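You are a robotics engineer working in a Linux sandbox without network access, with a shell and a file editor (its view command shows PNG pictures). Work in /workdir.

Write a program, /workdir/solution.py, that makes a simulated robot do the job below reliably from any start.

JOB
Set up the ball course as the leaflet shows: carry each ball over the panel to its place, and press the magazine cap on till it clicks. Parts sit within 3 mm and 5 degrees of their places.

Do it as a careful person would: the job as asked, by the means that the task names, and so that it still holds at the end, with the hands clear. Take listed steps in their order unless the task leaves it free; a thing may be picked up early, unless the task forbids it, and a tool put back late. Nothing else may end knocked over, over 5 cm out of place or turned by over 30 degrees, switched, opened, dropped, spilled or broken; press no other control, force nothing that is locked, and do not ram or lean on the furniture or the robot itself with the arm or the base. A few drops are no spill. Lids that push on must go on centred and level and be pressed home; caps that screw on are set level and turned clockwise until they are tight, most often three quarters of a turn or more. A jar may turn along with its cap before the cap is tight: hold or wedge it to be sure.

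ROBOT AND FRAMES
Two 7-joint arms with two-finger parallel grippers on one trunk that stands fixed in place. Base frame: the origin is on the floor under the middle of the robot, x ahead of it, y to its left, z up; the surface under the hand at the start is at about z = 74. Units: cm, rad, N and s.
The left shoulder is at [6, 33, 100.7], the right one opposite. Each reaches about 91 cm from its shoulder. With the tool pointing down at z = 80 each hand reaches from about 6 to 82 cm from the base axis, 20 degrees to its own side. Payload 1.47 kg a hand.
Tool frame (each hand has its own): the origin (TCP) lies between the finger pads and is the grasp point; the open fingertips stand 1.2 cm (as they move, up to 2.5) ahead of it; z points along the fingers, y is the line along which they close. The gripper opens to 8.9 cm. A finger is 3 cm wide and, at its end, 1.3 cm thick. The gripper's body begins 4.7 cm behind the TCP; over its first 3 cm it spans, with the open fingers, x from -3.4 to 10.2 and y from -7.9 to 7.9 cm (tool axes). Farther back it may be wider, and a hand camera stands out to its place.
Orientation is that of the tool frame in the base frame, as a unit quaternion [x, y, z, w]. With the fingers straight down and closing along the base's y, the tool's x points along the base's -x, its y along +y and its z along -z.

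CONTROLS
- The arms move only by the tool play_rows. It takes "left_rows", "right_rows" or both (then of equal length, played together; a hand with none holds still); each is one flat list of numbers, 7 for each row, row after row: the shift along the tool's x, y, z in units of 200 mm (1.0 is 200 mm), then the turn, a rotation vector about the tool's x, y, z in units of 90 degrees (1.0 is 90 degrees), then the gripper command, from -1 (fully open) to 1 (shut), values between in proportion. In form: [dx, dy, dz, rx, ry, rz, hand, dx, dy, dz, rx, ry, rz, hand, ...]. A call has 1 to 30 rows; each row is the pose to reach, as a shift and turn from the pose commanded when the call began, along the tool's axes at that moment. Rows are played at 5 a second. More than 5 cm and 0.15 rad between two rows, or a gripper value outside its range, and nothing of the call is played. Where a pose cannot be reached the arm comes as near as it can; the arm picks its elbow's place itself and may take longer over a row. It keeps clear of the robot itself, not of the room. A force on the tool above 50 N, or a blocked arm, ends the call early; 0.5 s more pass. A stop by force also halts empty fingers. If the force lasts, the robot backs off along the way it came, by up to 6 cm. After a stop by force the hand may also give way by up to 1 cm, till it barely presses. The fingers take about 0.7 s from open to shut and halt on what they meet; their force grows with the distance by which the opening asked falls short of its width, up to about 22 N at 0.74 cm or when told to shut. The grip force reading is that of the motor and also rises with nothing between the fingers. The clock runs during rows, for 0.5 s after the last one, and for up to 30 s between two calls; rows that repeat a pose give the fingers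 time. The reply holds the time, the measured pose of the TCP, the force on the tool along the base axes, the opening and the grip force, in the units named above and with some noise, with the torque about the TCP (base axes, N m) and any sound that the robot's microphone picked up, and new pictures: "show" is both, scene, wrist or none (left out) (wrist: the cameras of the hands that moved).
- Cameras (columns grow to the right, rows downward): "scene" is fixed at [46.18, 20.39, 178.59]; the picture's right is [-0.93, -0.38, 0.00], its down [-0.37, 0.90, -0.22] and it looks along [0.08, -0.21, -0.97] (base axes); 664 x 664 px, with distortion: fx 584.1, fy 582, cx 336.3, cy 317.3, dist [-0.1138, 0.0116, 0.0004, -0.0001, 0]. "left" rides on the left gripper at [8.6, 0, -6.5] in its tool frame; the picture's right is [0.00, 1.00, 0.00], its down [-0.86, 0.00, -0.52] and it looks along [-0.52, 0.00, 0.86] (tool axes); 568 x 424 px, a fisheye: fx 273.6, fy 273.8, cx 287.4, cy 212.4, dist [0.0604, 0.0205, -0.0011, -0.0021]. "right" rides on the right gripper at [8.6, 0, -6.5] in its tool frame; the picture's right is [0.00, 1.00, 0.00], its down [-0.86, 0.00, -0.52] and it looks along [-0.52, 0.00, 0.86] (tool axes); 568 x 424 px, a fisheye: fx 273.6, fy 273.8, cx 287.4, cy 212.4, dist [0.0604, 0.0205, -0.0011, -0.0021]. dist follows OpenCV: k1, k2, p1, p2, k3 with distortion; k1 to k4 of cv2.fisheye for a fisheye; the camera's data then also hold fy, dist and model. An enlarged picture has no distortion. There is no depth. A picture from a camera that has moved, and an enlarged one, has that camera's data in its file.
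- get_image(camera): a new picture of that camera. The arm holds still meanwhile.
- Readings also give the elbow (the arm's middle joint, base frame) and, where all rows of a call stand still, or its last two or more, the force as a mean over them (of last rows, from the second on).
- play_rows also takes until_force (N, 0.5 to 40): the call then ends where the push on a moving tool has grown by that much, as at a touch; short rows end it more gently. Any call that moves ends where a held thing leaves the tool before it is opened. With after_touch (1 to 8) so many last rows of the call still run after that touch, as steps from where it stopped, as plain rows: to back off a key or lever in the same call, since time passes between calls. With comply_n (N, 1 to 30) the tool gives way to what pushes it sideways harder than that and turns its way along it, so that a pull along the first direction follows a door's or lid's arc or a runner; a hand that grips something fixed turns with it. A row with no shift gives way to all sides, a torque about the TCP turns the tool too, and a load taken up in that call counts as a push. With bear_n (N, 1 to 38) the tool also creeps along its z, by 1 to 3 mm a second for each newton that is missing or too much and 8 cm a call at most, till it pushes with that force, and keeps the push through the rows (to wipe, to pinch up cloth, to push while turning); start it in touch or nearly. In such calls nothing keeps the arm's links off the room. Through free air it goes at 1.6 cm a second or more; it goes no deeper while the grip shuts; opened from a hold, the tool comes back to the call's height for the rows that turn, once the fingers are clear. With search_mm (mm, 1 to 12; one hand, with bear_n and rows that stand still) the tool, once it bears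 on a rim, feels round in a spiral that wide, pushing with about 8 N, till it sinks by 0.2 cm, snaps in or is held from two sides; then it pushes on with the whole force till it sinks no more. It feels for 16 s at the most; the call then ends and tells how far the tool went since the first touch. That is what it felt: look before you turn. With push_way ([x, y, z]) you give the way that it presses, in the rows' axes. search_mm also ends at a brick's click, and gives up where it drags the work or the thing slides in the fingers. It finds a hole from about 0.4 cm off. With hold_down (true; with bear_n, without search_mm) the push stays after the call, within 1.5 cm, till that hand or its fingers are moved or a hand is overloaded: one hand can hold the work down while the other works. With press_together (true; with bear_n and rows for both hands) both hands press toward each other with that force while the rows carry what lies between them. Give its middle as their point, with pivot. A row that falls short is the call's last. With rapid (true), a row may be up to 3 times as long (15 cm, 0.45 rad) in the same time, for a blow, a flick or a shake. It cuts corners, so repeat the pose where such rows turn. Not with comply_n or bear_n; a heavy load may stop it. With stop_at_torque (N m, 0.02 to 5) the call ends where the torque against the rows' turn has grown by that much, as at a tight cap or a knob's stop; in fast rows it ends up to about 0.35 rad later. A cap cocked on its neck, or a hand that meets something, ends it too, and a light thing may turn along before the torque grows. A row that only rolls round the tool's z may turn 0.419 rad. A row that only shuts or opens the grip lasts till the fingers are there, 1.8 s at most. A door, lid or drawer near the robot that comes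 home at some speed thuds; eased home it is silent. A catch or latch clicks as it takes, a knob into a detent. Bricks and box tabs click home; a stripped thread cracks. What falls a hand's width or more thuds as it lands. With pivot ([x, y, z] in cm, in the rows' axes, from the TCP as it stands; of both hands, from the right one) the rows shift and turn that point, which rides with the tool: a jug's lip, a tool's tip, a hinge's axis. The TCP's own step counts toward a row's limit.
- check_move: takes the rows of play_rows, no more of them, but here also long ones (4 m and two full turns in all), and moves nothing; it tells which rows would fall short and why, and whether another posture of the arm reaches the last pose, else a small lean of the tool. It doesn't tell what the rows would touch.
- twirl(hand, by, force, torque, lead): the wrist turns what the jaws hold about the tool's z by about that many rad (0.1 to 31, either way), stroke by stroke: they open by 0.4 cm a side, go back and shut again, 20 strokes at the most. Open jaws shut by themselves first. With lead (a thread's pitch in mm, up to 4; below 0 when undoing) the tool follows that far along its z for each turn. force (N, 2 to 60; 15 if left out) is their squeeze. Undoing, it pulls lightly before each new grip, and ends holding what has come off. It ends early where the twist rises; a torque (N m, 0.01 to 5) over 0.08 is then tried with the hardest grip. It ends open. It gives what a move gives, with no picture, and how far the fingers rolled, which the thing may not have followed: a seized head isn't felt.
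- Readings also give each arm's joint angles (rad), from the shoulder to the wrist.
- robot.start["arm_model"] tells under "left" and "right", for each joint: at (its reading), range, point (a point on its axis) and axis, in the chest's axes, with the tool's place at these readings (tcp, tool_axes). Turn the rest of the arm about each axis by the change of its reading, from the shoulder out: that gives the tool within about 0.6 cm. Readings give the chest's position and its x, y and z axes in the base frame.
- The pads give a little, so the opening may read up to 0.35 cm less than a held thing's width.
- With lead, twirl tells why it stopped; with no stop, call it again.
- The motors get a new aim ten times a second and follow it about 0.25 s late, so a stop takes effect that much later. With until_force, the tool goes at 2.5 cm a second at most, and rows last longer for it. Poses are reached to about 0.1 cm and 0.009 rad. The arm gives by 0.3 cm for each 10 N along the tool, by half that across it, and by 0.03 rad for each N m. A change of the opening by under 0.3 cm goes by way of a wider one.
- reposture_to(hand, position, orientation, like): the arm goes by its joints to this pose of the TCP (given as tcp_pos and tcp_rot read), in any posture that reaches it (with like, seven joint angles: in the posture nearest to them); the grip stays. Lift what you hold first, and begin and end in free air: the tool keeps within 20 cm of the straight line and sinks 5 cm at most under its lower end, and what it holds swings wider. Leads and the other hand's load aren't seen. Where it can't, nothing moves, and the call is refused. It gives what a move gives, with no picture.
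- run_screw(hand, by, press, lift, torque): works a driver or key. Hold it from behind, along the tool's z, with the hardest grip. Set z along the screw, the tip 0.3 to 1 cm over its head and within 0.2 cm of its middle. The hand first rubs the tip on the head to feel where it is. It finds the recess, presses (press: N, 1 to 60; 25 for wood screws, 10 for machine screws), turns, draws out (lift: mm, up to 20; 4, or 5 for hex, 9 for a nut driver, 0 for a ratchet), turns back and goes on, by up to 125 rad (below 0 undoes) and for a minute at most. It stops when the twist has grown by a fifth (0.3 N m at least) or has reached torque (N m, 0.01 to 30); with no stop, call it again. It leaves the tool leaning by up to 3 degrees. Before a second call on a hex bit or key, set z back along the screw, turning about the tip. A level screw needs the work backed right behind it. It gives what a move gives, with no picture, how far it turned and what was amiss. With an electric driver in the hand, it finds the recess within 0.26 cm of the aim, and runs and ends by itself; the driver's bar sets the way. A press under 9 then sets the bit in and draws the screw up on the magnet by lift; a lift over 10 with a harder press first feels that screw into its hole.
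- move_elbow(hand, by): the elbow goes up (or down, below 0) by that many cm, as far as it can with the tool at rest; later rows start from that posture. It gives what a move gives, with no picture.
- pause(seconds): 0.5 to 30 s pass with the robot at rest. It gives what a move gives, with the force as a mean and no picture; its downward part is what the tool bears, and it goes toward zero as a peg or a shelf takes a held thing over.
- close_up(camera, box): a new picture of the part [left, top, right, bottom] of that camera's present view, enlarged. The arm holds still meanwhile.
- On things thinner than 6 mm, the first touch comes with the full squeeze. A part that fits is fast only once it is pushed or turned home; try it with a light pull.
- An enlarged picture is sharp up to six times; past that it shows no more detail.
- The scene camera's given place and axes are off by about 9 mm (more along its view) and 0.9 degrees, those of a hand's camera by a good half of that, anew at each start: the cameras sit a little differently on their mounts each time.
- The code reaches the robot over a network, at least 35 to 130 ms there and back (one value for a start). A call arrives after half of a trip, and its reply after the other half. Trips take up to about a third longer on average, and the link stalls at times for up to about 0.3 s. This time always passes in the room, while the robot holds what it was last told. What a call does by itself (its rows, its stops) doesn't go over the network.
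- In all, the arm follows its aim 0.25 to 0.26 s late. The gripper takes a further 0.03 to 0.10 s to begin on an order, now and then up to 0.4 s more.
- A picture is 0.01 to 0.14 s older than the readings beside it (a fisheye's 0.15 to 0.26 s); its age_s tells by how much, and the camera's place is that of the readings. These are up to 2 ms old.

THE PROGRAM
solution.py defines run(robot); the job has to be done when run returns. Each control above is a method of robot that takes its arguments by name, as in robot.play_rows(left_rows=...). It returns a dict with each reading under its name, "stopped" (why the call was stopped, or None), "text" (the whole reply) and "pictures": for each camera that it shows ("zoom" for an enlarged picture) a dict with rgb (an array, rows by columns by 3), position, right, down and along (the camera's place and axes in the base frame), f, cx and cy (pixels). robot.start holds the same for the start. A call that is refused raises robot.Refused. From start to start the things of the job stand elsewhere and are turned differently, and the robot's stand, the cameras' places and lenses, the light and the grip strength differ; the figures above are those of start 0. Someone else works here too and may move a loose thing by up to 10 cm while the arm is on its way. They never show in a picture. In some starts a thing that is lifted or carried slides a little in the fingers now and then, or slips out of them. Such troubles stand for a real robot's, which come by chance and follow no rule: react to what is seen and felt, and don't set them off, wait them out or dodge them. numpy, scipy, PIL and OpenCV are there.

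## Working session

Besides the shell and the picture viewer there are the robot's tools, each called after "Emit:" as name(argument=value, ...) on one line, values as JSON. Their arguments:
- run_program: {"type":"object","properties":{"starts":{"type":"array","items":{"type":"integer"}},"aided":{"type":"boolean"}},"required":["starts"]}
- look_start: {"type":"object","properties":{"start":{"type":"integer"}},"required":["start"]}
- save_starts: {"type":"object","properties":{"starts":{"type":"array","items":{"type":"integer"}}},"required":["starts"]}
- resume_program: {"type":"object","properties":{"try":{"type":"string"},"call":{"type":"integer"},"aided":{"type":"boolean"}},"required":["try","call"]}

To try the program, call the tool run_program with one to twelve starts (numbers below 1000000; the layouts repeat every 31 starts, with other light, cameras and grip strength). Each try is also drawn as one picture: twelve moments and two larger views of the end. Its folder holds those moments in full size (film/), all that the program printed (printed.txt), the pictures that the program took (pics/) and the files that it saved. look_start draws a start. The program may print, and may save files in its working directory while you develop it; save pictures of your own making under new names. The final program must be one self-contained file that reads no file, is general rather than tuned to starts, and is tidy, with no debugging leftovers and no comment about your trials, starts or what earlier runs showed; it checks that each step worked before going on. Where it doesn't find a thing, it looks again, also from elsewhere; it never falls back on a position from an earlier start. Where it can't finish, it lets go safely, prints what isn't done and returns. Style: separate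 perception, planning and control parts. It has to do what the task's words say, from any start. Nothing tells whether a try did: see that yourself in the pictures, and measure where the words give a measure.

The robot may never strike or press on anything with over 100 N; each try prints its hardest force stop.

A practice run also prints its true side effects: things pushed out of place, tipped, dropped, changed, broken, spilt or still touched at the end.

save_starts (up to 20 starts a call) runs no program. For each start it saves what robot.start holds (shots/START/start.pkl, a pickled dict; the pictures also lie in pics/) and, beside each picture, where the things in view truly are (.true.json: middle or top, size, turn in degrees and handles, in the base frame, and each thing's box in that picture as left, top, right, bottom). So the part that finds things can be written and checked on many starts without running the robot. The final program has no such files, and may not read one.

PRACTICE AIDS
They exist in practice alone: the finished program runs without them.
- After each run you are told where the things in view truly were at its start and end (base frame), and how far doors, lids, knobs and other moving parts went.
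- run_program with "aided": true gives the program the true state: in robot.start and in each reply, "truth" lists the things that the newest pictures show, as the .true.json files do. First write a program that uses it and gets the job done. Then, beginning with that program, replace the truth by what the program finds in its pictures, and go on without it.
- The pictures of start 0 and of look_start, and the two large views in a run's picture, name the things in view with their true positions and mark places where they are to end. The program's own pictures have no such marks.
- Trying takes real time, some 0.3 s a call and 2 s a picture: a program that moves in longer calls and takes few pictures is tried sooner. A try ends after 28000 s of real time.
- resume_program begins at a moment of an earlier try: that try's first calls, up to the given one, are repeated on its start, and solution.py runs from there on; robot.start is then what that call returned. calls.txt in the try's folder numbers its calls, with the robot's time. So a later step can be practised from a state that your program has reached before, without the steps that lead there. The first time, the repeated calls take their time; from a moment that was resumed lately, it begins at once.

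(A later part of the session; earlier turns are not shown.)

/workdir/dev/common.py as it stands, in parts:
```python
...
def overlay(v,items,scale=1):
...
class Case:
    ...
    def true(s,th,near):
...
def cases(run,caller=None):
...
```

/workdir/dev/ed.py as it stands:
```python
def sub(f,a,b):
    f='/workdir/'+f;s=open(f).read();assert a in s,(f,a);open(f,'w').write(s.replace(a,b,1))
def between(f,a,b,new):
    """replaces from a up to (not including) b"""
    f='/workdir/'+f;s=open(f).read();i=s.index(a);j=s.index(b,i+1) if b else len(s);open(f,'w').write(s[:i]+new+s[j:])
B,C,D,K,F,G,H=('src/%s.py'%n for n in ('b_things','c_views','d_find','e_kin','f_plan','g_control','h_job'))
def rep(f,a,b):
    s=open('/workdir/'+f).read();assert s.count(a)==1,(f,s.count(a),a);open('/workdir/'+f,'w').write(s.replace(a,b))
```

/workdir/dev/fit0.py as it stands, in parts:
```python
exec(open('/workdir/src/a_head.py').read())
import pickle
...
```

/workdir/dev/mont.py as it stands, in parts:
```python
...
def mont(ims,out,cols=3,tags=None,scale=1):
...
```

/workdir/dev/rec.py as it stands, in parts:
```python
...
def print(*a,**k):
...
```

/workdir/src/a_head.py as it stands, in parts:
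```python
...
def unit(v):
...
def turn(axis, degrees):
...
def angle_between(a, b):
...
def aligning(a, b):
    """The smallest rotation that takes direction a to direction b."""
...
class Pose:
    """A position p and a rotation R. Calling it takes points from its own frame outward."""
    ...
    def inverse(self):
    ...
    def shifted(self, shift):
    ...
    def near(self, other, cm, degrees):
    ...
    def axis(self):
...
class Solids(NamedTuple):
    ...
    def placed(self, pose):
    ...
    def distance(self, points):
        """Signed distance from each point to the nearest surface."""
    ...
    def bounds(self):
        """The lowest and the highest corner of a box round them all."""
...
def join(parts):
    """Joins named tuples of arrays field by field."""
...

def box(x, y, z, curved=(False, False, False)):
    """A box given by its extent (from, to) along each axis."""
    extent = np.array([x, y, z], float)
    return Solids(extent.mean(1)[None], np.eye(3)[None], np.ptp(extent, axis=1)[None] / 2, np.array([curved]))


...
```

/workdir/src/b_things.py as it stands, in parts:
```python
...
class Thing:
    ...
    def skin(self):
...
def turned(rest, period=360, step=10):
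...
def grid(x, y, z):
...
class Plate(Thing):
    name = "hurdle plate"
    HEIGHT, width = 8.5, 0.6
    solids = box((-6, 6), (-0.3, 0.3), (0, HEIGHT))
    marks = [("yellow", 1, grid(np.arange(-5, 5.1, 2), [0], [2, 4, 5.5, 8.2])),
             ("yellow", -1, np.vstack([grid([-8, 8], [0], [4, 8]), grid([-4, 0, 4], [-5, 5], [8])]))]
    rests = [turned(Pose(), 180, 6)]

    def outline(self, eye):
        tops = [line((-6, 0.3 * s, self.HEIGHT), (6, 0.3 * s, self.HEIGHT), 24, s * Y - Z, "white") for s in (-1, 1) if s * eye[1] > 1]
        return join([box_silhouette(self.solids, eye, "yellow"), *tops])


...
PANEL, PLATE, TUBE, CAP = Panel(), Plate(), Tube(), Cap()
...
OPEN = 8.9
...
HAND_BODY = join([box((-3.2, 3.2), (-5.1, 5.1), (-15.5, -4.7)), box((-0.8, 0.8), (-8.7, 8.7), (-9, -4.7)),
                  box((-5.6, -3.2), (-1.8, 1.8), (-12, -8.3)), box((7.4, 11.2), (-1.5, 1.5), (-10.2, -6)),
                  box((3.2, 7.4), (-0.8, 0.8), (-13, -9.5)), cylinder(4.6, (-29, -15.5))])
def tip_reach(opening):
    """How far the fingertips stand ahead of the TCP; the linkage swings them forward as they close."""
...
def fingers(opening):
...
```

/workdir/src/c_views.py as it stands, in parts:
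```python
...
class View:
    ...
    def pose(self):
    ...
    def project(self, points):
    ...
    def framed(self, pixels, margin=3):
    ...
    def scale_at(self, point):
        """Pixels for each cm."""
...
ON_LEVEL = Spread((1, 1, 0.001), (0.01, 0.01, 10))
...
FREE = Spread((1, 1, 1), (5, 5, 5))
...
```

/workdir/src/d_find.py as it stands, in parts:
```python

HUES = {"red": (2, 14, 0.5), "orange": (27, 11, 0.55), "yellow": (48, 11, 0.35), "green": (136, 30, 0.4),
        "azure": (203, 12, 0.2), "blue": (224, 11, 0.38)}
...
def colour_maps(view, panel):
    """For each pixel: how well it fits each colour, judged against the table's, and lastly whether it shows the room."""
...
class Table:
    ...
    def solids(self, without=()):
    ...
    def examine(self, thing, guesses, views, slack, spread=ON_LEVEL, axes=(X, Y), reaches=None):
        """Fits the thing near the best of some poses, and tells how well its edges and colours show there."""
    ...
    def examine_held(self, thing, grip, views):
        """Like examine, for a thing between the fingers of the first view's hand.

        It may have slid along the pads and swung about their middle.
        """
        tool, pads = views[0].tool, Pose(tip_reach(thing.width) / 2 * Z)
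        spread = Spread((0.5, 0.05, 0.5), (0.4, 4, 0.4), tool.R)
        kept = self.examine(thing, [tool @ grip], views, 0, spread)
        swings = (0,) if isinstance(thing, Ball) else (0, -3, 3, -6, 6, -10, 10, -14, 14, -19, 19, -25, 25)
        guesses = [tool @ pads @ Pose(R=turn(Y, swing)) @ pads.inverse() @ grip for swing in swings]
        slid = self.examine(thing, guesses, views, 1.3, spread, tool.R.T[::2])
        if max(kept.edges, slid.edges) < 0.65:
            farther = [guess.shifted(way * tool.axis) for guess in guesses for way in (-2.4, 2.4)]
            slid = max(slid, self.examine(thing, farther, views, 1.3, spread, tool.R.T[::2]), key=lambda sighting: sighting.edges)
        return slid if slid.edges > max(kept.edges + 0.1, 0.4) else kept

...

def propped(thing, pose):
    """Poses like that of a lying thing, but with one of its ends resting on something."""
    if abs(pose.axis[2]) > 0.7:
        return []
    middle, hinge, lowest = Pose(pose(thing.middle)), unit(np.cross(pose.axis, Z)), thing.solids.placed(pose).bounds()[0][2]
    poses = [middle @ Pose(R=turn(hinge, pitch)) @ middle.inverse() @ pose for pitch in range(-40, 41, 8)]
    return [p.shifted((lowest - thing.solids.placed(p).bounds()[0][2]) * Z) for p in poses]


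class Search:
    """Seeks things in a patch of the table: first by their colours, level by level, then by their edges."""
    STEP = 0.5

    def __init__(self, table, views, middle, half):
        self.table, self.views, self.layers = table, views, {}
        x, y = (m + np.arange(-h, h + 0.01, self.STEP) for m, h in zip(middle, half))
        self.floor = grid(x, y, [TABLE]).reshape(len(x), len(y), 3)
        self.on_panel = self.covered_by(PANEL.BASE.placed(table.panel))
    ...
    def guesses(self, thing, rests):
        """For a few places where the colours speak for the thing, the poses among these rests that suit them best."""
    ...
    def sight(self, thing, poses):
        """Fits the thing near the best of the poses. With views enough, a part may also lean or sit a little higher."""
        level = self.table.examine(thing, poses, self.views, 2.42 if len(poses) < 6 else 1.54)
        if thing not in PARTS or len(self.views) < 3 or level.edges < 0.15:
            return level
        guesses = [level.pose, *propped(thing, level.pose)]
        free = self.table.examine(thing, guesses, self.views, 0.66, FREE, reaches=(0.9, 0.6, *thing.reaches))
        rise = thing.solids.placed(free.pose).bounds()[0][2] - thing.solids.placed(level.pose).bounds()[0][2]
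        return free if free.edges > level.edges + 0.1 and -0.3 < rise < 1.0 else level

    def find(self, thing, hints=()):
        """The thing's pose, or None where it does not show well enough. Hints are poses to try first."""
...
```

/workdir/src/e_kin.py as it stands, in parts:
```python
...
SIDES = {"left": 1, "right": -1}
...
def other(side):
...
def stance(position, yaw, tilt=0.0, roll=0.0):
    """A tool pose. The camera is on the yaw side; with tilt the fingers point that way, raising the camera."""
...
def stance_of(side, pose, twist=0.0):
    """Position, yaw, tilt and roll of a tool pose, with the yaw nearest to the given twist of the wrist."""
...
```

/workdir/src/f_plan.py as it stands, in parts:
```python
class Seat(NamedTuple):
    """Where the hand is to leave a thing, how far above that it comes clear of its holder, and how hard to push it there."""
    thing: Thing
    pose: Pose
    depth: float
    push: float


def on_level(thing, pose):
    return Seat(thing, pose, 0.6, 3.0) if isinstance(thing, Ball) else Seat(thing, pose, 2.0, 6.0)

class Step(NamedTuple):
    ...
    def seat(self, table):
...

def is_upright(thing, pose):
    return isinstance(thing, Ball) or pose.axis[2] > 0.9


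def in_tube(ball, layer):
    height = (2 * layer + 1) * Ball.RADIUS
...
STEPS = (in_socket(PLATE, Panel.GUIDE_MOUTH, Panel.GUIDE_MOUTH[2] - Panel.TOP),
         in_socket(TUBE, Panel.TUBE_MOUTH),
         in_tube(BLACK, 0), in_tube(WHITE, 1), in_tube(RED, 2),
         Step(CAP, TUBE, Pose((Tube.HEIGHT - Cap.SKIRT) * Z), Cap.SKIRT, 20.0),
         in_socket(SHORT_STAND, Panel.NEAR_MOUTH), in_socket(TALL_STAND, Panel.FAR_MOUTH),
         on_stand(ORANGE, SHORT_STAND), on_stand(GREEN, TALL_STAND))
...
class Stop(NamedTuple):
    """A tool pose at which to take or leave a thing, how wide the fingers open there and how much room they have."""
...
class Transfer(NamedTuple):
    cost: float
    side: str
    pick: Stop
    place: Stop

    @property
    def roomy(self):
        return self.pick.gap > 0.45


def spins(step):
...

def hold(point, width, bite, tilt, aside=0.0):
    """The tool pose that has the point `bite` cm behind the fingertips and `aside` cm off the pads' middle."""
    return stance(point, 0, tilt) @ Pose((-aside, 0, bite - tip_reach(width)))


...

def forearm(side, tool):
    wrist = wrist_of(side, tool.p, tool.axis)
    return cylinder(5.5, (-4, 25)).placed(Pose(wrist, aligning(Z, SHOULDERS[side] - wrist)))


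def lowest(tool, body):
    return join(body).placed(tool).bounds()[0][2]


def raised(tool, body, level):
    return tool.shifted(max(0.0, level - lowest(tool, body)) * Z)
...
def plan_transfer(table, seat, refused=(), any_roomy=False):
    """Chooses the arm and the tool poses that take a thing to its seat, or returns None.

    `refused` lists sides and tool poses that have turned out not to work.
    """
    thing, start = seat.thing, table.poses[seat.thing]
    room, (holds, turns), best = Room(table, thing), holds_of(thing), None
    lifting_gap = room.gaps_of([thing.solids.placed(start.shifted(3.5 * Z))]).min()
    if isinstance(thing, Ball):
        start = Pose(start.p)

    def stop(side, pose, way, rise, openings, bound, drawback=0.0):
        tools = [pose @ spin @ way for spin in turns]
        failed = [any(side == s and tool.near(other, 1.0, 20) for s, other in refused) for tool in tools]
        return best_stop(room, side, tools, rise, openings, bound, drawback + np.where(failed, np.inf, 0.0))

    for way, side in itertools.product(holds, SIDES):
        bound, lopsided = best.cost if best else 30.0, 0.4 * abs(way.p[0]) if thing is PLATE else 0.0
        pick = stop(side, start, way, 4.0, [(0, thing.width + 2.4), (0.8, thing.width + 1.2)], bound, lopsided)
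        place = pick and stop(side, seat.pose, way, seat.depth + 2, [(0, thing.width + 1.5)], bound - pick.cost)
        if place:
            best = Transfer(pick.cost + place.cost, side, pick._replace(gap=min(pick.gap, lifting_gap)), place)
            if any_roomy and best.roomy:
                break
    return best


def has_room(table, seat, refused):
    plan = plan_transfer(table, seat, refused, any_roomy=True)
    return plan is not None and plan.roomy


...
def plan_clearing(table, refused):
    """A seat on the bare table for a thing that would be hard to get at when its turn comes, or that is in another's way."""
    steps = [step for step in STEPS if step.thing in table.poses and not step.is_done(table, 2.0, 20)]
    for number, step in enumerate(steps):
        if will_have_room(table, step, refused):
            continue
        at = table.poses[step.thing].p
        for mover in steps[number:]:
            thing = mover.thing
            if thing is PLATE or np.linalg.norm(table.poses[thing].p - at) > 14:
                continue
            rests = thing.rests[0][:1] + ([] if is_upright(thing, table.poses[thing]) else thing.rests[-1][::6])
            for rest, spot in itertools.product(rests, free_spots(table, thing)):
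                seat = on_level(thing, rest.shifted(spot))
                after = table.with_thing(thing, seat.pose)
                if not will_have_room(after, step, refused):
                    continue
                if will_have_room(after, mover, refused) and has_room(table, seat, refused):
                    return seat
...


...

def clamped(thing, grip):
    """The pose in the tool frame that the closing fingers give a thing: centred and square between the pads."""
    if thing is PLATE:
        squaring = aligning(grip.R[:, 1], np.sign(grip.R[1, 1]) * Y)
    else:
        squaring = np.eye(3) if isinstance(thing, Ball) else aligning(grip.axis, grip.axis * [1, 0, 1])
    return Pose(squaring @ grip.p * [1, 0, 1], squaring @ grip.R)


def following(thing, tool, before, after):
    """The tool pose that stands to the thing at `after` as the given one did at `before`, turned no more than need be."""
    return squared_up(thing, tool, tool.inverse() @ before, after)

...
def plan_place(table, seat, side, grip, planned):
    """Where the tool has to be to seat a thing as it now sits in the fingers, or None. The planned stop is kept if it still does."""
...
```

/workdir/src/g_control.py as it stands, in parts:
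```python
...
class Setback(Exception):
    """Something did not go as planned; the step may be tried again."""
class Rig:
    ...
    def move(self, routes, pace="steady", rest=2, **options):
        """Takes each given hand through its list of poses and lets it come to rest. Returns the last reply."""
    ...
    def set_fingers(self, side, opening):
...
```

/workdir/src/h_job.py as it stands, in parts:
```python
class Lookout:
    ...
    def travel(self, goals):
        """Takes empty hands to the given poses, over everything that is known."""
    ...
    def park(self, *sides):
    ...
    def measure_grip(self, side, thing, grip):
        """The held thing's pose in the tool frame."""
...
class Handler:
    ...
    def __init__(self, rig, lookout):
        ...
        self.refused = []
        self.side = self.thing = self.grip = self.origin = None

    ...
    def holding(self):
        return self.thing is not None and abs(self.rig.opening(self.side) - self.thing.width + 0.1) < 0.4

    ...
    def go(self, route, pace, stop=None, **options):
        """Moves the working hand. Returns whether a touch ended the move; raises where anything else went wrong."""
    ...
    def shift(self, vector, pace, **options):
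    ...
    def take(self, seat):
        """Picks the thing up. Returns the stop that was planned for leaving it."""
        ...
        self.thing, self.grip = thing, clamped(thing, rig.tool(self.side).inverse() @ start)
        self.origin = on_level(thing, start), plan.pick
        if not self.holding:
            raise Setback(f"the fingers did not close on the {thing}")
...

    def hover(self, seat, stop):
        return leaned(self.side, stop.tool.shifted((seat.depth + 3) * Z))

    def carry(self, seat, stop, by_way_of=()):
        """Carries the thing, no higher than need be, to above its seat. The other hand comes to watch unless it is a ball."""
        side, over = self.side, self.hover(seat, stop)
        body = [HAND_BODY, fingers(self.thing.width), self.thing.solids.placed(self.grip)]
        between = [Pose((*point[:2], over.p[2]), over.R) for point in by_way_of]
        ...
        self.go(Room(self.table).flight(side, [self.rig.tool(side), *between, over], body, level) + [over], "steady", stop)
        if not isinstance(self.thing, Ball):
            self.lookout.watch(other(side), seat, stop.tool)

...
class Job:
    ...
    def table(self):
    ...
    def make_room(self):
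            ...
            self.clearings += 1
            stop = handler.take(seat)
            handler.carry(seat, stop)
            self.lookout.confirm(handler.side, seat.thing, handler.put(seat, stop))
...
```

View /workdir/v/a.png

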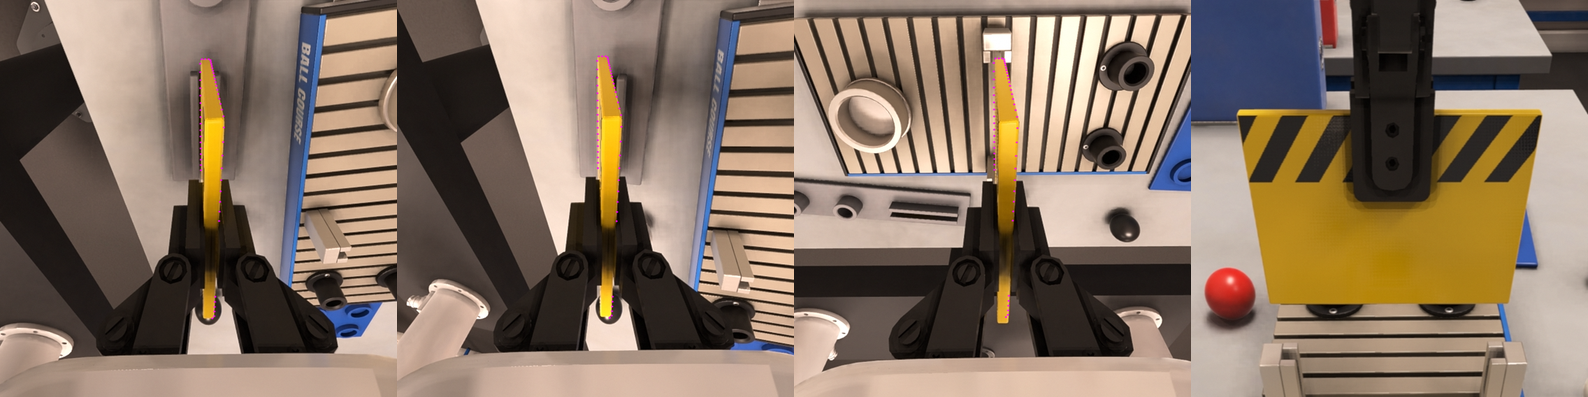

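```bash
cd /workdir/dev; cat > _e.py <<'E'
from ed import *
rep(B,'''    marks = [("yellow", 1, grid(np.arange(-5, 5.1, 2), [0], [2, 4, 5.5, 8.2])),
''','''    marks = [("yellow", 1, grid(np.arange(-5, 5.1, 2), [0], [2, 4, 5.5, 8.2])),
             ("black", 0.5, grid(np.arange(-5, 5.1), [0], [7.3])), ("black", -0.5, grid(np.arange(-5, 5.1), [0], [1.2])),
''')
rep(B,'''    rests = [turned(Pose(), 180, 6)]

    def outline(self, eye):
        tops''','''    rests = [turned(Pose(), 180, 6), turned(Pose((0, HEIGHT / 2, 0.3), turn(X, 90)), 360, 6)]

    def outline(self, eye):
        tops''')
rep(D,'Pose(tip_reach(thing.width) / 2 * Z)','Pose(tip_reach(views[0].opening) / 2 * Z)')
between(D,'def propped','class Search','''def propped(thing, pose):
    """Poses like that of a lying thing, but with one of its sides resting on something."""
    if abs(pose.axis[2]) > 0.7:
        return []
    middle, lowest = Pose(pose(thing.middle)), thing.solids.placed(pose).bounds()[0][2]
    hinges = [turn(Z, yaw) @ unit(np.cross(pose.axis, Z)) for yaw in ((0,) if thing.round_about else (0, 45, 90, 135))]
    poses = [middle @ Pose(R=turn(hinge, pitch)) @ middle.inverse() @ pose for hinge in hinges for pitch in range(-40, 41, 8)]
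    return [p.shifted((lowest - thing.solids.placed(p).bounds()[0][2]) * Z) for p in poses]


''')
E
python3 _e.py; cat > t18.py <<'E'
from common import *
def stock(run,n):
    C=[c for c in cases(run,'tour') if n-20<c.n<=n];return C
for run,n in (('020_start124',118),('020_start125',55),('020_start126',54),('020_start127',56),('020_start129',54),('020_start130',54)):
    C=stock(run,n);tab=C[0].table;tab.poses.pop(PLATE,None);views=[c.view for c in C]
    t=time.time();S=Search(tab,views,tab.panel.p[:2]+(8,-8),(42,62));tr=[c.true(PLATE,tab.panel.p) for c in C];tr=[x for x in tr if x][0]
    print(run,len(views),tr['centre'],tr['tilt'])
    for rests in PLATE.rests:
        for poses in S.guesses(PLATE,rests):
            s=S.sight(PLATE,poses);print('   ',round(s.edges,2),round(s.colours,2),s.pose(PLATE.middle),round(angle_between(s.pose.axis,Z)),s.pose.axis,'SURE'*s.sure)
    print('   ',round(time.time()-t))
E
python3 t18.py
```

```text
020_start124 9 [65.9, -2.8, 77.5] 90
    0.06 0.42 [68.6  -2.81 81.25] 0 [-0. -0.  1.] 
    0.22 -0.0 [ 56.78 -65.06  78.25] 0 [-0.  0.  1.] 
    0.23 -0.0 [ 56.78 -65.07  78.25] 0 [-0.  0.  1.] 
    0.22 -0.0 [ 56.78 -65.06  78.25] 0 [-0.  0.  1.] 
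    0.23 -0.0 [ 56.78 -65.07  78.25] 0 [-0.  0.  1.] 
    0.38 0.27 [65.96 -2.83 77.3 ] 90 [ 1.   -0.03  0.  ] 
    0.2 0.35 [64.09 -8.63 77.3 ] 90 [ 0. -1.  0.] 
    0.13 0.49 [ 56.5  -64.15  74.3 ] 90 [-0. -1.  0.] 
    0.13 0.49 [ 56.5  -64.15  74.3 ] 90 [-0. -1.  0.] 
    0.25 -0.0 [ 56.33 -68.75  74.3 ] 90 [ 0.  1. -0.] 
    23
020_start125 9 [40.8, 4.9, 79.0] 13
    0.47 0.13 [41.79  4.72 79.05] 0 [-0.  0.  1.] 
    0.11 0.0 [ 45.13 -69.79  78.25] 0 [-0. -0.  1.] 
    0.11 0.0 [ 45.13 -69.79  78.25] 0 [-0. -0.  1.] 
    0.11 0.0 [ 45.13 -69.79  78.25] 0 [-0. -0.  1.] 
    0.11 0.0 [ 45.13 -69.79  78.25] 0 [-0. -0.  1.] 
    0.15 -0.01 [ 44.98 -74.64  74.3 ] 90 [-0. -1.  0.] 
    0.27 0.01 [ 44.99 -73.69  74.3 ] 90 [ 0.  1. -0.] 
    0.15 -0.01 [ 44.98 -74.64  74.3 ] 90 [-0. -1.  0.] 
    0.07 -0.0 [ 44.98 -73.55  74.3 ] 90 [-0.03 -1.   -0.  ] 
    0.06 -0.0 [ 44.98 -73.54  74.3 ] 90 [-0.03 -1.   -0.  ] 
    18
020_start126 9 [41.1, 14.5, 74.8] 96
    0.13 0.35 [40.78 12.59 78.25] 0 [-0. -0.  1.] 
    0.13 0.42 [ 62.39 -56.6   78.25] 0 [-0. -0.  1.] 
    0.13 0.42 [ 62.39 -56.6   78.25] 0 [-0. -0.  1.] 
    0.13 0.42 [ 62.39 -56.6   78.25] 0 [-0. -0.  1.] 
    0.13 0.42 [ 62.39 -56.6   78.25] 0 [-0. -0.  1.] 
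    0.66 0.41 [41.09 14.53 74.95] 98 [-0.98 -0.11 -0.14] SURE
    0.44 0.59 [43.52 14.98 74.3 ] 90 [0.99 0.11 0.  ] SURE
    0.11 0.5 [ 62.89 -58.84  74.3 ] 90 [ 0.15 -0.99  0.  ] 
    0.11 0.5 [ 62.89 -58.84  74.3 ] 90 [ 0.15 -0.99  0.  ] 
    0.11 0.5 [ 62.89 -58.84  74.3 ] 90 [ 0.15 -0.99  0.  ] 
    18
020_start127 9 [56.9, 8.2, 78.7] 110
    0.07 0.56 [54.42 10.95 81.25] 0 [-0. -0.  1.] 
    0.1 0.0 [ 50.45 -59.86  78.25] 0 [ 0. -0.  1.] 
    0.1 0.0 [ 50.45 -59.86  78.25] 0 [ 0. -0.  1.] 
    0.1 0.0 [ 50.45 -59.86  78.25] 0 [ 0. -0.  1.] 
    0.1 0.0 [ 50.45 -59.86  78.25] 0 [ 0. -0.  1.] 
    0.6 0.78 [56.97  8.23 78.81] 110 [ 0.65 -0.68 -0.35] SURE
    0.09 0.0 [ 53.01 -64.68  74.3 ] 90 [ 0. -1. -0.] 
    0.05 0.0 [ 53.27 -64.14  74.3 ] 90 [ 0.17 -0.99 -0.  ] 
    0.05 0.0 [ 52.91 -64.14  74.3 ] 90 [ 0.17 -0.99 -0.  ] 
    0.09 0.0 [ 53.01 -64.68  74.3 ] 90 [ 0. -1. -0.] 
    16
020_start129 9 [50.8, 0.6, 77.6] 94
    0.14 0.23 [49.24 -2.64 81.25] 0 [-0.  0.  1.] 
    0.01 0.33 [ 49.01 -65.29  78.25] 0 [-0. -0.  1.] 
    0.01 0.33 [ 49.01 -65.29  78.25] 0 [-0. -0.  1.] 
    0.01 0.33 [ 49.01 -65.29  78.25] 0 [-0. -0.  1.] 
    0.01 0.33 [ 49.01 -65.29  78.25] 0 [-0. -0.  1.] 
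    0.2 0.0 [ 44.95 -73.71  74.3 ] 90 [-0.  1. -0.] 
    0.2 0.0 [ 44.95 -73.71  74.3 ] 90 [-0.  1. -0.] 
    0.2 0.0 [ 44.95 -73.71  74.3 ] 90 [-0.  1. -0.] 
    0.2 0.0 [ 44.95 -73.71  74.3 ] 90 [-0.  1. -0.] 
    0.2 0.0 [ 44.95 -73.71  74.3 ] 90 [-0.  1. -0.] 
    30
020_start130 9 [38.9, 1.9, 80.4] 0
    0.31 0.86 [38.64  2.02 79.05] 0 [-0.  0.  1.] SURE
    0.2 0.0 [ 40.35 -65.26  78.25] 0 [-0. -0.  1.] 
    0.2 0.0 [ 40.35 -65.26  78.25] 0 [-0. -0.  1.] 
    0.2 0.0 [ 40.35 -65.26  78.25] 0 [-0. -0.  1.] 
    0.2 0.0 [ 40.35 -65.26  78.25] 0 [-0. -0.  1.] 
    0.29 0.0 [ 40.26 -68.76  74.3 ] 90 [ 0.  1. -0.] 
    0.29 0.0 [ 40.26 -68.76  74.3 ] 90 [ 0.  1. -0.] 
    0.21 0.0 [ 40.22 -69.78  74.3 ] 90 [-0.01 -1.   -0.  ] 
    0.21 0.0 [ 40.22 -69.78  74.3 ] 90 [-0.01 -1.   -0.  ] 
    0.21 0.0 [ 40.22 -69.78  74.3 ] 90 [-0.01 -1.   -0.  ] 
    33
```

```bash
cd /workdir/dev; cat > _a.py <<'E'
from common import *
ims=[]
for run,n,at,ax in (('020_start124',118,(65.9,-2.8,77.5),None),('020_start129',54,(50.8,.6,77.6),None),('020_start126',54,(41.1,14.5,74.8),None),('020_start125',55,(40.8,4.9,79),None)):
    C=[c for c in cases(run,'tour') if n-20<c.n<=n];tab=C[0].table
    for c in C:
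        v=c.view;u=v.project(np.array(at,float)).round().astype(int);r=int(9*v.scale_at(np.array(at)))
        if not v.framed(u,10): ims.append(np.zeros((160,160,3),np.uint8));continue
        P=cv2.copyMakeBorder(v.rgb,200,200,200,200,0);ims.append(cv2.resize(P[u[1]+200-r:u[1]+200+r,u[0]+200-r:u[0]+200+r],(160,160)))
        colour_maps(v,tab.panel);h=cv2.cvtColor(v.smooth/np.float32(v.camera.table_colour),cv2.COLOR_RGB2HSV)[u[1],u[0]];print(run[-3:],v.camera.name,v.rgb[u[1],u[0]],h,end=' | ')
    print()
mont(ims,'/workdir/v/a.png',9,None,1)
E
python3 _a.py
```

```text
124 left [254 253 114] [64.39  0.52  1.29] | 124 right [225 204  78] [59.04  0.59  1.32] | 124 left [247 233 104] [58.45  0.53  1.31] | 124 right [205 170  19] [54.64  0.88  1.49] | 124 right [237 219 128] [60.98  0.37  1.28] | 124 right [216 191 100] [55.87  0.44  1.32] | 124 left [253 220  65] [52.17  0.71  1.2 ] | 124 left [254 243 162] [62.07  0.29  1.46] | 124 scene [250 232  89] [57.07  0.6   1.26] | 
129 left [255 247  99] [60.49  0.59  1.3 ] | 129 right [254 240  59] [54.43  0.77  1.43] | 129 left [224 195  23] [53.33  0.89  1.5 ] | 129 right [209 187   0] [52.66  1.    1.6 ] | 129 right [252 237 119] [51.59  0.53  1.42] | 129 right [239 227  92] [53.61  0.61  1.45] | 129 left [255 254 253] [204.61   0.05   1.29] | 129 left [255 254 237] [92.19  0.08  1.7 ] | 129 scene [255 254 121] [59.64  0.51  1.14] | 
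126 left [255 245 119] [57.44  0.51  1.34] | 126 right [255 248  86] [58.97  0.64  1.36] | 126 left [44 33 28] [20.38  0.35  0.23] | 126 right [252 229  50] [55.06  0.79  1.53] | 126 right [243 223 133] [50.94  0.42  1.36] | 126 right [242 243 195] [70.45  0.15  1.47] | 126 left [84 74 40] [47.59  0.41  0.52] | 126 left [243 221  67] [53.8   0.71  1.47] | 126 scene [253 235 103] [55.56  0.55  1.43] | 
125 left [226 189  78] [49.77  0.6   1.21] | 125 right [255 223 107] [57.78  0.5   1.11] | 125 left [33 27 25] [13.11  0.15  0.17] | 125 right [207 168  67] [53.63  0.57  1.03] | 125 right [178 131  37] [45.74  0.77  0.84] | 125 right [162 121  48] [44.53  0.67  0.72] | 125 left [148 112  27] [46.13  0.78  0.76] | 125 left [139 108  47] [43.65  0.64  0.68] | 125 scene [203 172  42] [50.3   0.77  1.18] | 
```

View /workdir/v/a.png

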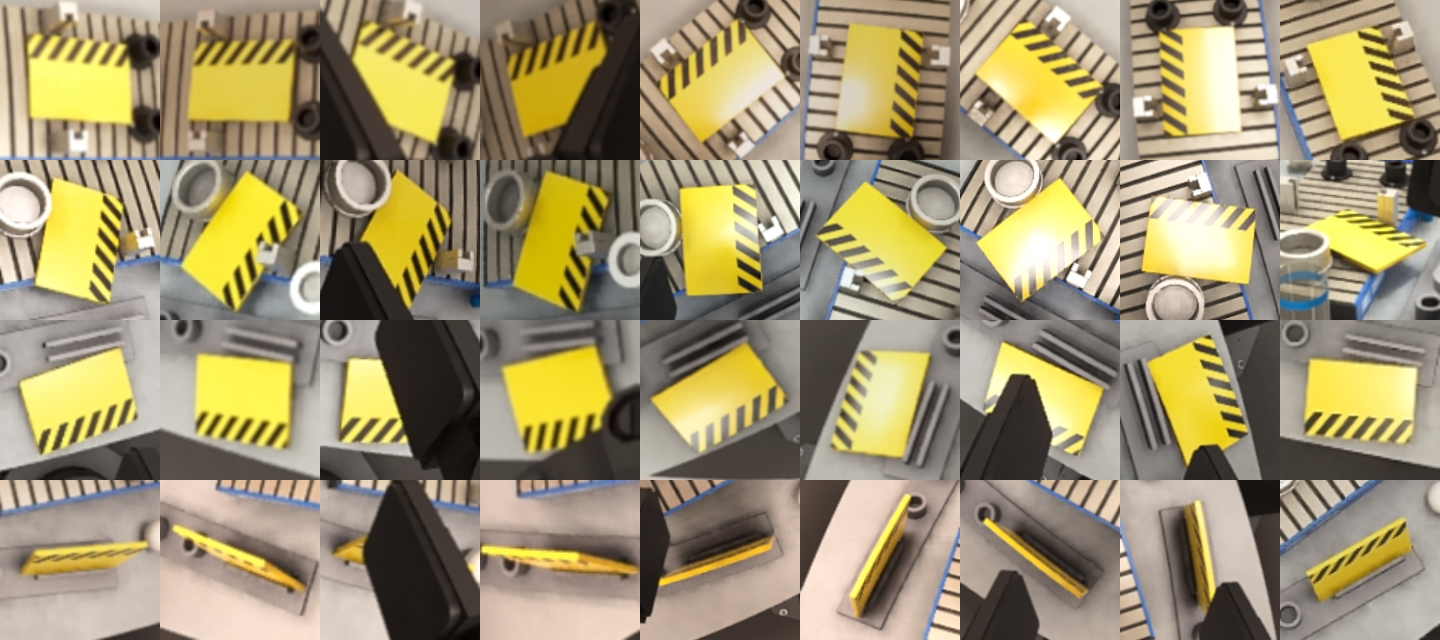

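```bash
cd /workdir/dev; cat > _e.py <<'E'
from ed import *
rep(D,'"yellow": (48, 11, 0.35)','"yellow": (53, 15, 0.35)')
between(D,'def propped','class Search','''def propped(thing, pose):
    """Poses like this one, but with a side or an end of the thing resting on something."""
    lying = abs(pose.axis[2]) < 0.7
    if thing is PLATE:
        hinges = [turn(Z, yaw) @ pose.R[:, 0] for yaw in range(0, 180, 45 if lying else 180)]
    else:
        hinges = [unit(np.cross(pose.axis, Z))] if lying else []
    middle = Pose(pose(thing.middle))
    poses = [middle @ Pose(R=turn(hinge, pitch)) @ middle.inverse() @ pose for hinge in hinges for pitch in range(-40, 41, 8)]
    return [p.shifted((lowest(pose, [thing.solids]) - lowest(p, [thing.solids])) * Z) for p in poses]


''')
rep(D,'rise = thing.solids.placed(free.pose).bounds()[0][2] - thing.solids.placed(level.pose).bounds()[0][2]','rise = lowest(free.pose, [thing.solids]) - lowest(level.pose, [thing.solids])')
rep(F,'''def lowest(tool, body):
    return join(body).placed(tool).bounds()[0][2]


''','')
rep('src/a_head.py','''def box(x, y, z,''','''def lowest(pose, body):
    """The height of the lowest point of a list of solids at this pose."""
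    return join(body).placed(pose).bounds()[0][2]


def box(x, y, z,''')
E
python3 _e.py; python3 t18.py | grep -v '^    0.[012].* -\(5\|6\|7\)[0-9]\.'
```

```text
020_start124 9 [65.9, -2.8, 77.5] 90
    0.04 0.61 [67.42 -3.09 81.25] 0 [0. 0. 1.] 
    0.38 0.6 [65.96 -2.83 77.3 ] 90 [ 1.   -0.03  0.  ] 
    0.17 0.39 [64.12 -8.71 77.3 ] 90 [ 0.03 -1.   -0.  ] 
    0.23 0.33 [64.12  0.9  77.3 ] 90 [-0.  1. -0.] 
    28
020_start125 9 [40.8, 4.9, 79.0] 13
    0.85 0.81 [40.86  4.93 79.14] 13 [ 0.22 -0.03  0.98] SURE
    20
020_start126 9 [41.1, 14.5, 74.8] 96
    0.09 0.64 [42.38 14.02 78.25] 0 [-0. -0.  1.] 
    0.45 0.45 [41.23 14.52 75.1 ] 90 [ 0.99  0.13 -0.  ] 
    0.65 0.65 [41.09 14.53 74.95] 98 [-0.98 -0.11 -0.14] SURE
    20
020_start127 9 [56.9, 8.2, 78.7] 110
    0.07 0.56 [54.42 10.95 81.25] 0 [-0. -0.  1.] 
    0.6 0.78 [56.97  8.23 78.81] 110 [ 0.65 -0.68 -0.35] SURE
    0.57 0.61 [56.97  8.24 78.82] 69 [-0.65  0.68  0.35] SURE
    19
020_start129 9 [50.8, 0.6, 77.6] 94
    0.1 0.47 [50.12 -0.94 81.25] 0 [-0.  0.  1.] 
    0.58 0.59 [50.82  0.51 77.69] 93 [-0.42 -0.91 -0.06] SURE
    24
020_start130 9 [38.9, 1.9, 80.4] 0
    0.31 0.89 [38.64  2.02 79.05] 0 [-0.  0.  1.] SURE
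    27
```

```bash
cd /workdir/dev; cat > _a.py <<'E'
from common import *
run,n='020_start124',118
C=[c for c in cases(run,'tour') if n-20<c.n<=n];tab=C[0].table;tab.poses.pop(PLATE,None);views=[c.view for c in C]
R=np.column_stack([[0.03,1,0],[0,0,1],[1,-.03,0]]);R=Rotation.from_matrix(R).as_matrix()
for z in (77.3,77.5,77.7):
    P=Pose((65.96,-2.83,z),R)@Pose(-PLATE.middle)
    for sp,re in ((ON_LEVEL,None),(FREE,None),(FREE,(0.9, 0.6, *PLATE.reaches))):
        s=tab.examine(PLATE,[P],views,0.3,sp,reaches=re);print(z,round(s.edges,2),s.pose(PLATE.middle),s.pose.R[:,1])
P=Pose((65.93,-2.83,77.5),R)@Pose(-PLATE.middle);ims=[]
for v in views[4:8]:
    u=v.project(P(PLATE.middle)).round().astype(int)*4;im=overlay(v,[(PLATE,P)],4);im=cv2.copyMakeBorder(im,300,300,300,300,0);ims.append(np.ascontiguousarray(im[u[1]:u[1]+600,u[0]:u[0]+600]))
mont(ims,'/workdir/v/a.png',4,None,.7)
E
python3 _a.py
```

```text
77.3 0.38 [65.96 -2.83 77.3 ] [-0.  0.  1.]
77.3 0.47 [65.9  -2.81 77.59] [-0.01  0.04  1.  ]
77.3 0.47 [65.9  -2.81 77.59] [-0.01  0.04  1.  ]
77.5 0.44 [65.92 -2.84 77.5 ] [-0.  0.  1.]
77.5 0.47 [65.9  -2.81 77.6 ] [-0.01  0.04  1.  ]
77.5 0.48 [65.9  -2.81 77.6 ] [-0.01  0.04  1.  ]
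77.7 0.45 [65.88 -2.84 77.7 ] [0. 0. 1.]
77.7 0.48 [65.9  -2.81 77.6 ] [-0.01  0.04  1.  ]
77.7 0.47 [65.9  -2.81 77.6 ] [-0.01  0.04  1.  ]
```

View /workdir/v/a.png

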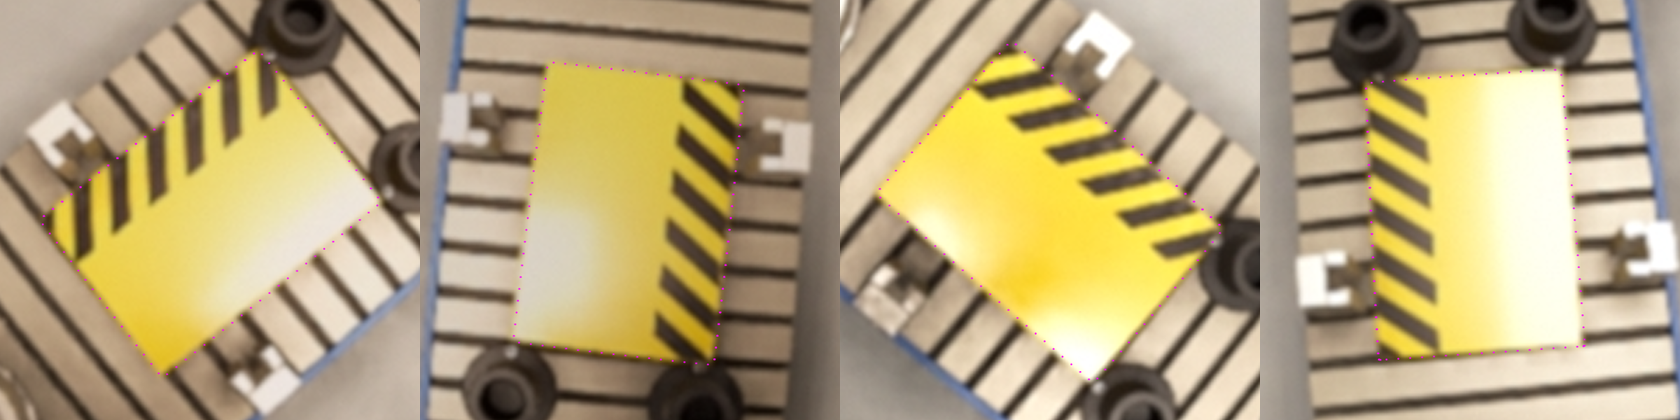

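```bash
cd /workdir/dev; cat > _e.py <<'E'
from ed import *
rep(B,'''    HEIGHT, width = 8.5, 0.6
''','''    HEIGHT, width = 8.5, 0.6
    UPSIDE_DOWN = Pose(HEIGHT * Z, turn(Y, 180))
''')
rep(D,'''        return free if free.edges > level.edges + 0.1 and -0.3 < rise < 1.0 else level
''','''        best = free if free.edges > 1.2 * level.edges and -0.3 < rise < 1.0 else level
        if thing is PLATE and is_lying(thing, best.pose):
            return max(best, self.table.examine(thing, [best.pose @ Plate.UPSIDE_DOWN], self.views, 0), key=lambda s: s.colours)
        return best
''')
rep(D,'''    lying = abs(pose.axis[2]) < 0.7
''','''    lying = is_lying(thing, pose)
''')
rep(D,'''def propped(''','''def is_lying(thing, pose):
    return not isinstance(thing, Ball) and abs(pose.axis[2]) < 0.7


def propped(''')
rep(F,'''def is_upright(thing, pose):
    return isinstance(thing, Ball) or pose.axis[2] > 0.9


''','')
rep(F,'([] if is_upright(thing, table.poses[thing]) else thing.rests[-1][::6])','(thing.rests[-1][::6] if is_lying(thing, table.poses[thing]) else [])')
rep(F,'''    depth: float
    push: float


def on_level''','''    depth: float
    push: float
    sides: tuple = tuple(SIDES)


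def on_level''')
rep(F,'''    side: str
    pick: Stop
''','''    side: str
    width: float
    pick: Stop
''')
between(F,'def hold(','def forearm','''class Hold(NamedTuple):
    """A tool pose in a thing's frame, the thing's width between the fingers there, and what speaks against it."""
    tool: Pose
    width: float
    drawback: float


def hold(frame, width, bite, tilt=0.0, aside=0.0, drawback=0.0):
    """The hold from above a frame that has its origin `bite` cm behind the fingertips and `aside` cm off the pads' middle."""
    return Hold(frame @ stance(0 * Z, 0, tilt) @ Pose((-aside, 0, bite - tip_reach(width))), width, drawback)


def by_top_edge(along, tilt=0.0):
    return hold(Pose((along, 0, Plate.HEIGHT - 1.2)), Plate.width, 1.8, tilt, drawback=0.4 * abs(along))


def holds_of(thing):
    """The ways to hold a thing, and the turns that leave the thing as it is."""
    tilts = (0, 7, 14, 21, 30, 40, 50, 60, 70, 80, 90, -10, -25, -45, -60, -75, -90)
    if isinstance(thing, Ball):
        return ([hold(Pose(), thing.width, 0.9)],
                [spin @ Pose(R=turn(Y, -tilt) @ turn(X, roll)) for spin in spins(10)
                 for tilt in (0, 6, 12, 18, 25, 32, 40, -10) for roll in (0, -11, 11)])
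    if thing is PLATE:
        pinches = [by_top_edge(along, tilt) for along in (0, 2.5, -2.5) for tilt in (0, 10, 20, -10, -20)]
        spans = [hold(Pose((along, 0, thing.HEIGHT / 2), turn(X, roll)), thing.HEIGHT, 0.15)
                 for along in (3.5, -3.5, 2.0, -2.0) for roll in (90, -90)]
        return pinches + spans, spins(180)
    if thing is CAP:
        return [hold(Pose((0.35 + 0.85 * np.sin(np.radians(abs(tilt)))) * Z), thing.width, 0, tilt, -0.7 * np.clip(tilt / 15, -1, 1))
                for tilt in (0, 6, 12, 18, 24, 30, 36, -8, -16)], spins(10)
    if thing is TUBE:
        return [hold(Pose((thing.HEIGHT - 1.8) * Z), thing.width, 1.6, tilt) for tilt in tilts], spins(10)
    by_cup = [hold(Pose((thing.height - 0.6) * Z), thing.width, 1.3, tilt) for tilt in tilts]
    by_stem = [hold(Pose((thing.neck - 2.4) * Z), 2 * thing.STEM, 0.9, tilt, drawback=3.0) for tilt in (78, 90, 105, -78, -90, -105)]
    return by_cup + by_stem, spins(10)


''')
between(F,'    for way, side in itertools.product(holds, SIDES):','def has_room','''    for (way, width, drawback), side in itertools.product(holds, seat.sides):
        bound, (narrow, usual, wide) = best.cost if best else 30.0, np.minimum(width + np.array([1.2, 1.5, 2.4]), OPEN)
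        pick = stop(side, start, way, 4.0, [(0, wide), (0.8, narrow)], bound, drawback)
        place = pick and stop(side, seat.pose, way, seat.depth + 2, [(0, usual)], bound - pick.cost)
        if place:
            best = Transfer(pick.cost + place.cost, side, width, pick._replace(gap=min(pick.gap, lifting_gap)), place)
            if any_roomy and best.roomy:
                break
    return best


def plan_meeting(table, refused):
    """The seat in mid-air where a hand best holds the fallen plate, its top edge toward the other hand."""
    seats = [Seat(PLATE, Pose((46, 0, 100), turn(X, 90 * sign)) @ Pose(-PLATE.middle), 0.0, 0.0, (side,)) for side, sign in SIDES.items()]
    return min(seats, key=lambda seat: plan.cost if (plan := plan_transfer(table, seat, refused)) else np.inf)


def plan_takeover(plate, holder):
    """The tool pose that takes the plate by its top edge, beside the fingers of the hand at `holder`."""
    tools = [plate @ spin @ by_top_edge(along).tool for spin in spins(180) for along in (2.5, -2.5)]
    return max(tools, key=lambda tool: np.linalg.norm(tool.p - holder.p) + tool.R[:, 0] @ holder.R[:, 0])


''')
between(F,'def clamped','def following','''def clamped(thing, grip):
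    """The pose in the tool frame that the closing fingers give a thing: centred and square between the pads."""
    if thing is PLATE:
        squaring = aligning(max(*grip.R.T, *-grip.R.T, key=lambda axis: axis[1]), Y)
    else:
        squaring = np.eye(3) if isinstance(thing, Ball) else aligning(grip.axis, grip.axis * [1, 0, 1])
    squared = Pose(R=squaring) @ grip
    return squared.shifted(-squared(thing.middle) * Y)


''')
rep(H,'self.side = self.thing = self.grip = self.origin = None','self.side = self.thing = self.grip = self.width = self.origin = None')
rep(H,'- self.thing.width + 0.1)','- self.width + 0.1)')
rep(H,'''        self.origin = on_level(thing, start), plan.pick
''','''        self.width, self.origin = plan.width, (on_level(thing, start), plan.pick)
''')
rep(H,'fingers(self.thing.width), self.thing.solids','fingers(self.width), self.thing.solids')
rep(H,'''    def hover(self''','''    def take_fallen_plate(self, seat):
        """One hand lifts the plate by its long edges and holds it out; the other takes it by its top. Returns its stop."""
        rig, meeting = self.rig, plan_meeting(self.table, self.refused)
        stop = self.take(meeting)
        giver, taker = self.side, other(self.side)
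        self.carry(meeting, stop, watched=False)
        self.go([stance(stop.tool.p, 0, 0, -45 * SIDES[giver])], "steady")
        self.grip = self.lookout.measure_grip(giver, PLATE, self.grip)
        plate = self.held_pose
        tool = plan_takeover(plate, rig.tool(giver))
        rig.asked_opening[taker] = 3.0
        self.lookout.travel({taker: tool @ Pose(-9 * Z)})
        rig.move({taker: [tool]}, "slow", until_force=4)
        if not rig.tool(taker).near(tool, 0.6, 4) or abs(rig.set_fingers(taker, 0)[taker + "_opening"] - PLATE.width) > 0.4:
            rig.set_fingers(taker, 3.0)
            rig.shift({taker: -9 * tool.axis}, "slow")
            raise Setback("the plate could not be handed over")
        rig.set_fingers(giver, OPEN)
        rig.shift({giver: -8 * rig.tool(giver).axis}, "slow")
        self.side, self.grip, self.width = taker, clamped(PLATE, rig.tool(taker).inverse() @ plate), PLATE.width
        self.lookout.park(giver)
        stop = plan_place(self.table, seat, taker, self.grip, Stop(0.0, tool, PLATE.width + 1.5, 0.0))
        self.origin = seat, stop
        return stop

    def hover(self''')
rep(H,'def carry(self, seat, stop, by_way_of=()):','def carry(self, seat, stop, by_way_of=(), watched=True):')
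rep(H,'''"""Carries the thing, no higher than need be, to above its seat. The other hand comes to watch unless it is a ball."""''','''"""Carries the thing, no higher than need be, to above its seat. A ball needs no watching by the other hand."""''')
rep(H,'''        if not isinstance(self.thing, Ball):
            self.lookout.watch''','''        if watched and not isinstance(self.thing, Ball):
            self.lookout.watch''')
rep(H,'''        stop = handler.take(seat)
        handler.carry(seat, stop, [''','''        fallen_plate = thing is PLATE and is_lying(thing, self.table.poses[thing])
        stop = handler.take_fallen_plate(seat) if fallen_plate else handler.take(seat)
        handler.carry(seat, stop, [''')
E
python3 _e.py; python3 t18.py | grep SURE; python3 t17.py; cat > _a.py <<'E'
from common import *
for run,n in (('020_start124',118),('020_start126',54),('020_start127',56),('020_start129',54)):
    C=[c for c in cases(run,'tour') if n-20<c.n<=n];tab=C[0].table;tab.poses.pop(PLATE,None);views=[c.view for c in C]
    tab.poses[PLATE]=Search(tab,views,tab.panel.p[:2]+(-5,5),(20,20)).find(PLATE)
    t=time.time();c=plan_clearing(tab,[]);m=plan_meeting(tab,[]);p=plan_transfer(tab,m)
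    print(run,c and c.thing,p and (p.side,round(p.cost,1),round(p.pick.gap,2),stance_of(p.side,p.pick.tool).round(),stance_of(p.side,p.place.tool).round()),round(time.time()-t))
    if p:
        g=p.pick.tool.inverse()@tab.poses[PLATE];tool=stance(p.place.tool.p,0,0,-45*SIDES[p.side]);tk=plan_takeover(tool@g,tool)
        A=join([HAND_BODY,fingers(8.9)]).placed(tool);Bq=join([HAND_BODY,fingers(3)]).placed(tk)
        st=plan_place(tab,STEPS[0].seat(tab),other(p.side),tk.inverse()@tool@g,Stop(0,tk,2.1,0))
        print('   ',stance_of(other(p.side),tk).round(1),'gap',A.distance(Bq.skin(.3)).min().round(2),st and stance_of(other(p.side),st.tool).round())
E
python3 _a.py
```

```text
    0.48 0.59 [65.9  -2.81 77.6 ] 90 [ 1.   -0.04  0.01] SURE
    0.85 0.81 [40.86  4.93 79.14] 13 [ 0.22 -0.03  0.98] SURE
    0.48 0.59 [41.11 14.52 75.1 ] 90 [-0.99 -0.12 -0.  ] SURE
    0.65 0.65 [41.09 14.53 74.95] 98 [-0.98 -0.11 -0.14] SURE
    0.6 0.78 [56.97  8.23 78.81] 110 [ 0.65 -0.68 -0.35] SURE
    0.6 0.79 [56.97  8.24 78.82] 111 [ 0.65 -0.68 -0.35] SURE
    0.58 0.59 [50.82  0.51 77.69] 93 [-0.42 -0.91 -0.06] SURE
    0.31 0.89 [38.64  2.02 79.05] 0 [-0.  0.  1.] SURE
020_start124 short stand [57.52  7.48 77.77] [ 0.97 -0.12  0.23] direct ('right', np.float64(16.2), np.float64(0.35), array([60.,  7., 80., -7., 13., -0.]), array([ 60., -12.,  81.,  20.,  90.,  -0.])) 1.3
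    no clearing 40.0
020_start124 tall stand [70.62 24.76 74.78] [ 0.77 -0.62  0.14] direct None 0.4
    clear tall stand [71.52 30.02 73.99] [0. 0. 1.] ('left', np.float64(5.9), np.float64(0.77), array([ 78.,  18.,  77., -38.,   8.,  10.]), array([70., 30., 84.,  0., 90.,  0.])) 0.8
    then ('left', np.float64(1.5), np.float64(2.0), array([71., 30., 85., -0., 30.,  0.]), array([ 69., -11.,  89., -30.,  30.,  -0.]))
020_start125 short stand [ 60.46 -10.35  77.77] [-0.86  0.47  0.23] direct None 2.3
    no clearing 71.1
020_start127 tall stand [46.43 19.67 74.78] [-0.15 -0.98  0.14] direct None 2.4
    no clearing 79.5
020_start129 tall stand [ 69.59 -11.34  74.78] [ 0.18 -0.97  0.14] direct ('right', np.float64(9.7), np.float64(0.37), array([ 71., -19.,  77., -78.,  -4.,  10.]), array([ 59., -18.,  85.,  80.,  78.,  -0.])) 0.7
    clear tall stand [40.14 29.03 74.77] [0.99 0.   0.14] ('right', np.float64(10.6), np.float64(0.53), array([ 71., -18.,  77., -78.,   8.,  10.]), array([47., 29., 77.,  1.,  8., 10.])) 4.7
    then ('left', np.float64(2.1), np.float64(1.91), array([ 50.,  29.,  77.,   0., -12.,   0.]), array([ 59., -15.,  88., -30.,  70.,  -0.]))
020_start130 short stand [58.86 -4.4  74.77] [ 0.92 -0.33  0.23] direct ('left', np.float64(2.6), np.float64(0.69), array([ 64.,  -6.,  77., -20.,  13.,  -0.]), array([ 45., -11.,  84., -10.,  90.,  -0.])) 0.3
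    no clearing 0.6
020_start124 None ('right', np.float64(2.7), np.float64(0.45), array([ 66.,  -6.,  79., -92.,   2.,   0.]), array([ 50.,   0., 101.,  -0.,  -0.,   0.])) 4
    [ 43.5   3.5 103.    0.    0.  -45. ] gap 1.73 [63.  0. 85. -0.  0. -0.]
020_start126 None None 3
020_start127 None None 3
020_start129 None ('left', np.float64(1.9), np.float64(0.09), array([ 48.,   2.,  79., -25.,   1.,   3.]), array([ 42.,   0., 101.,   0.,  -0.,   0.])) 3
    [ 48.5  -3.5 103.   -0.    0.   45. ] gap 1.73 [58. -5. 85. -0.  0. -0.]
```

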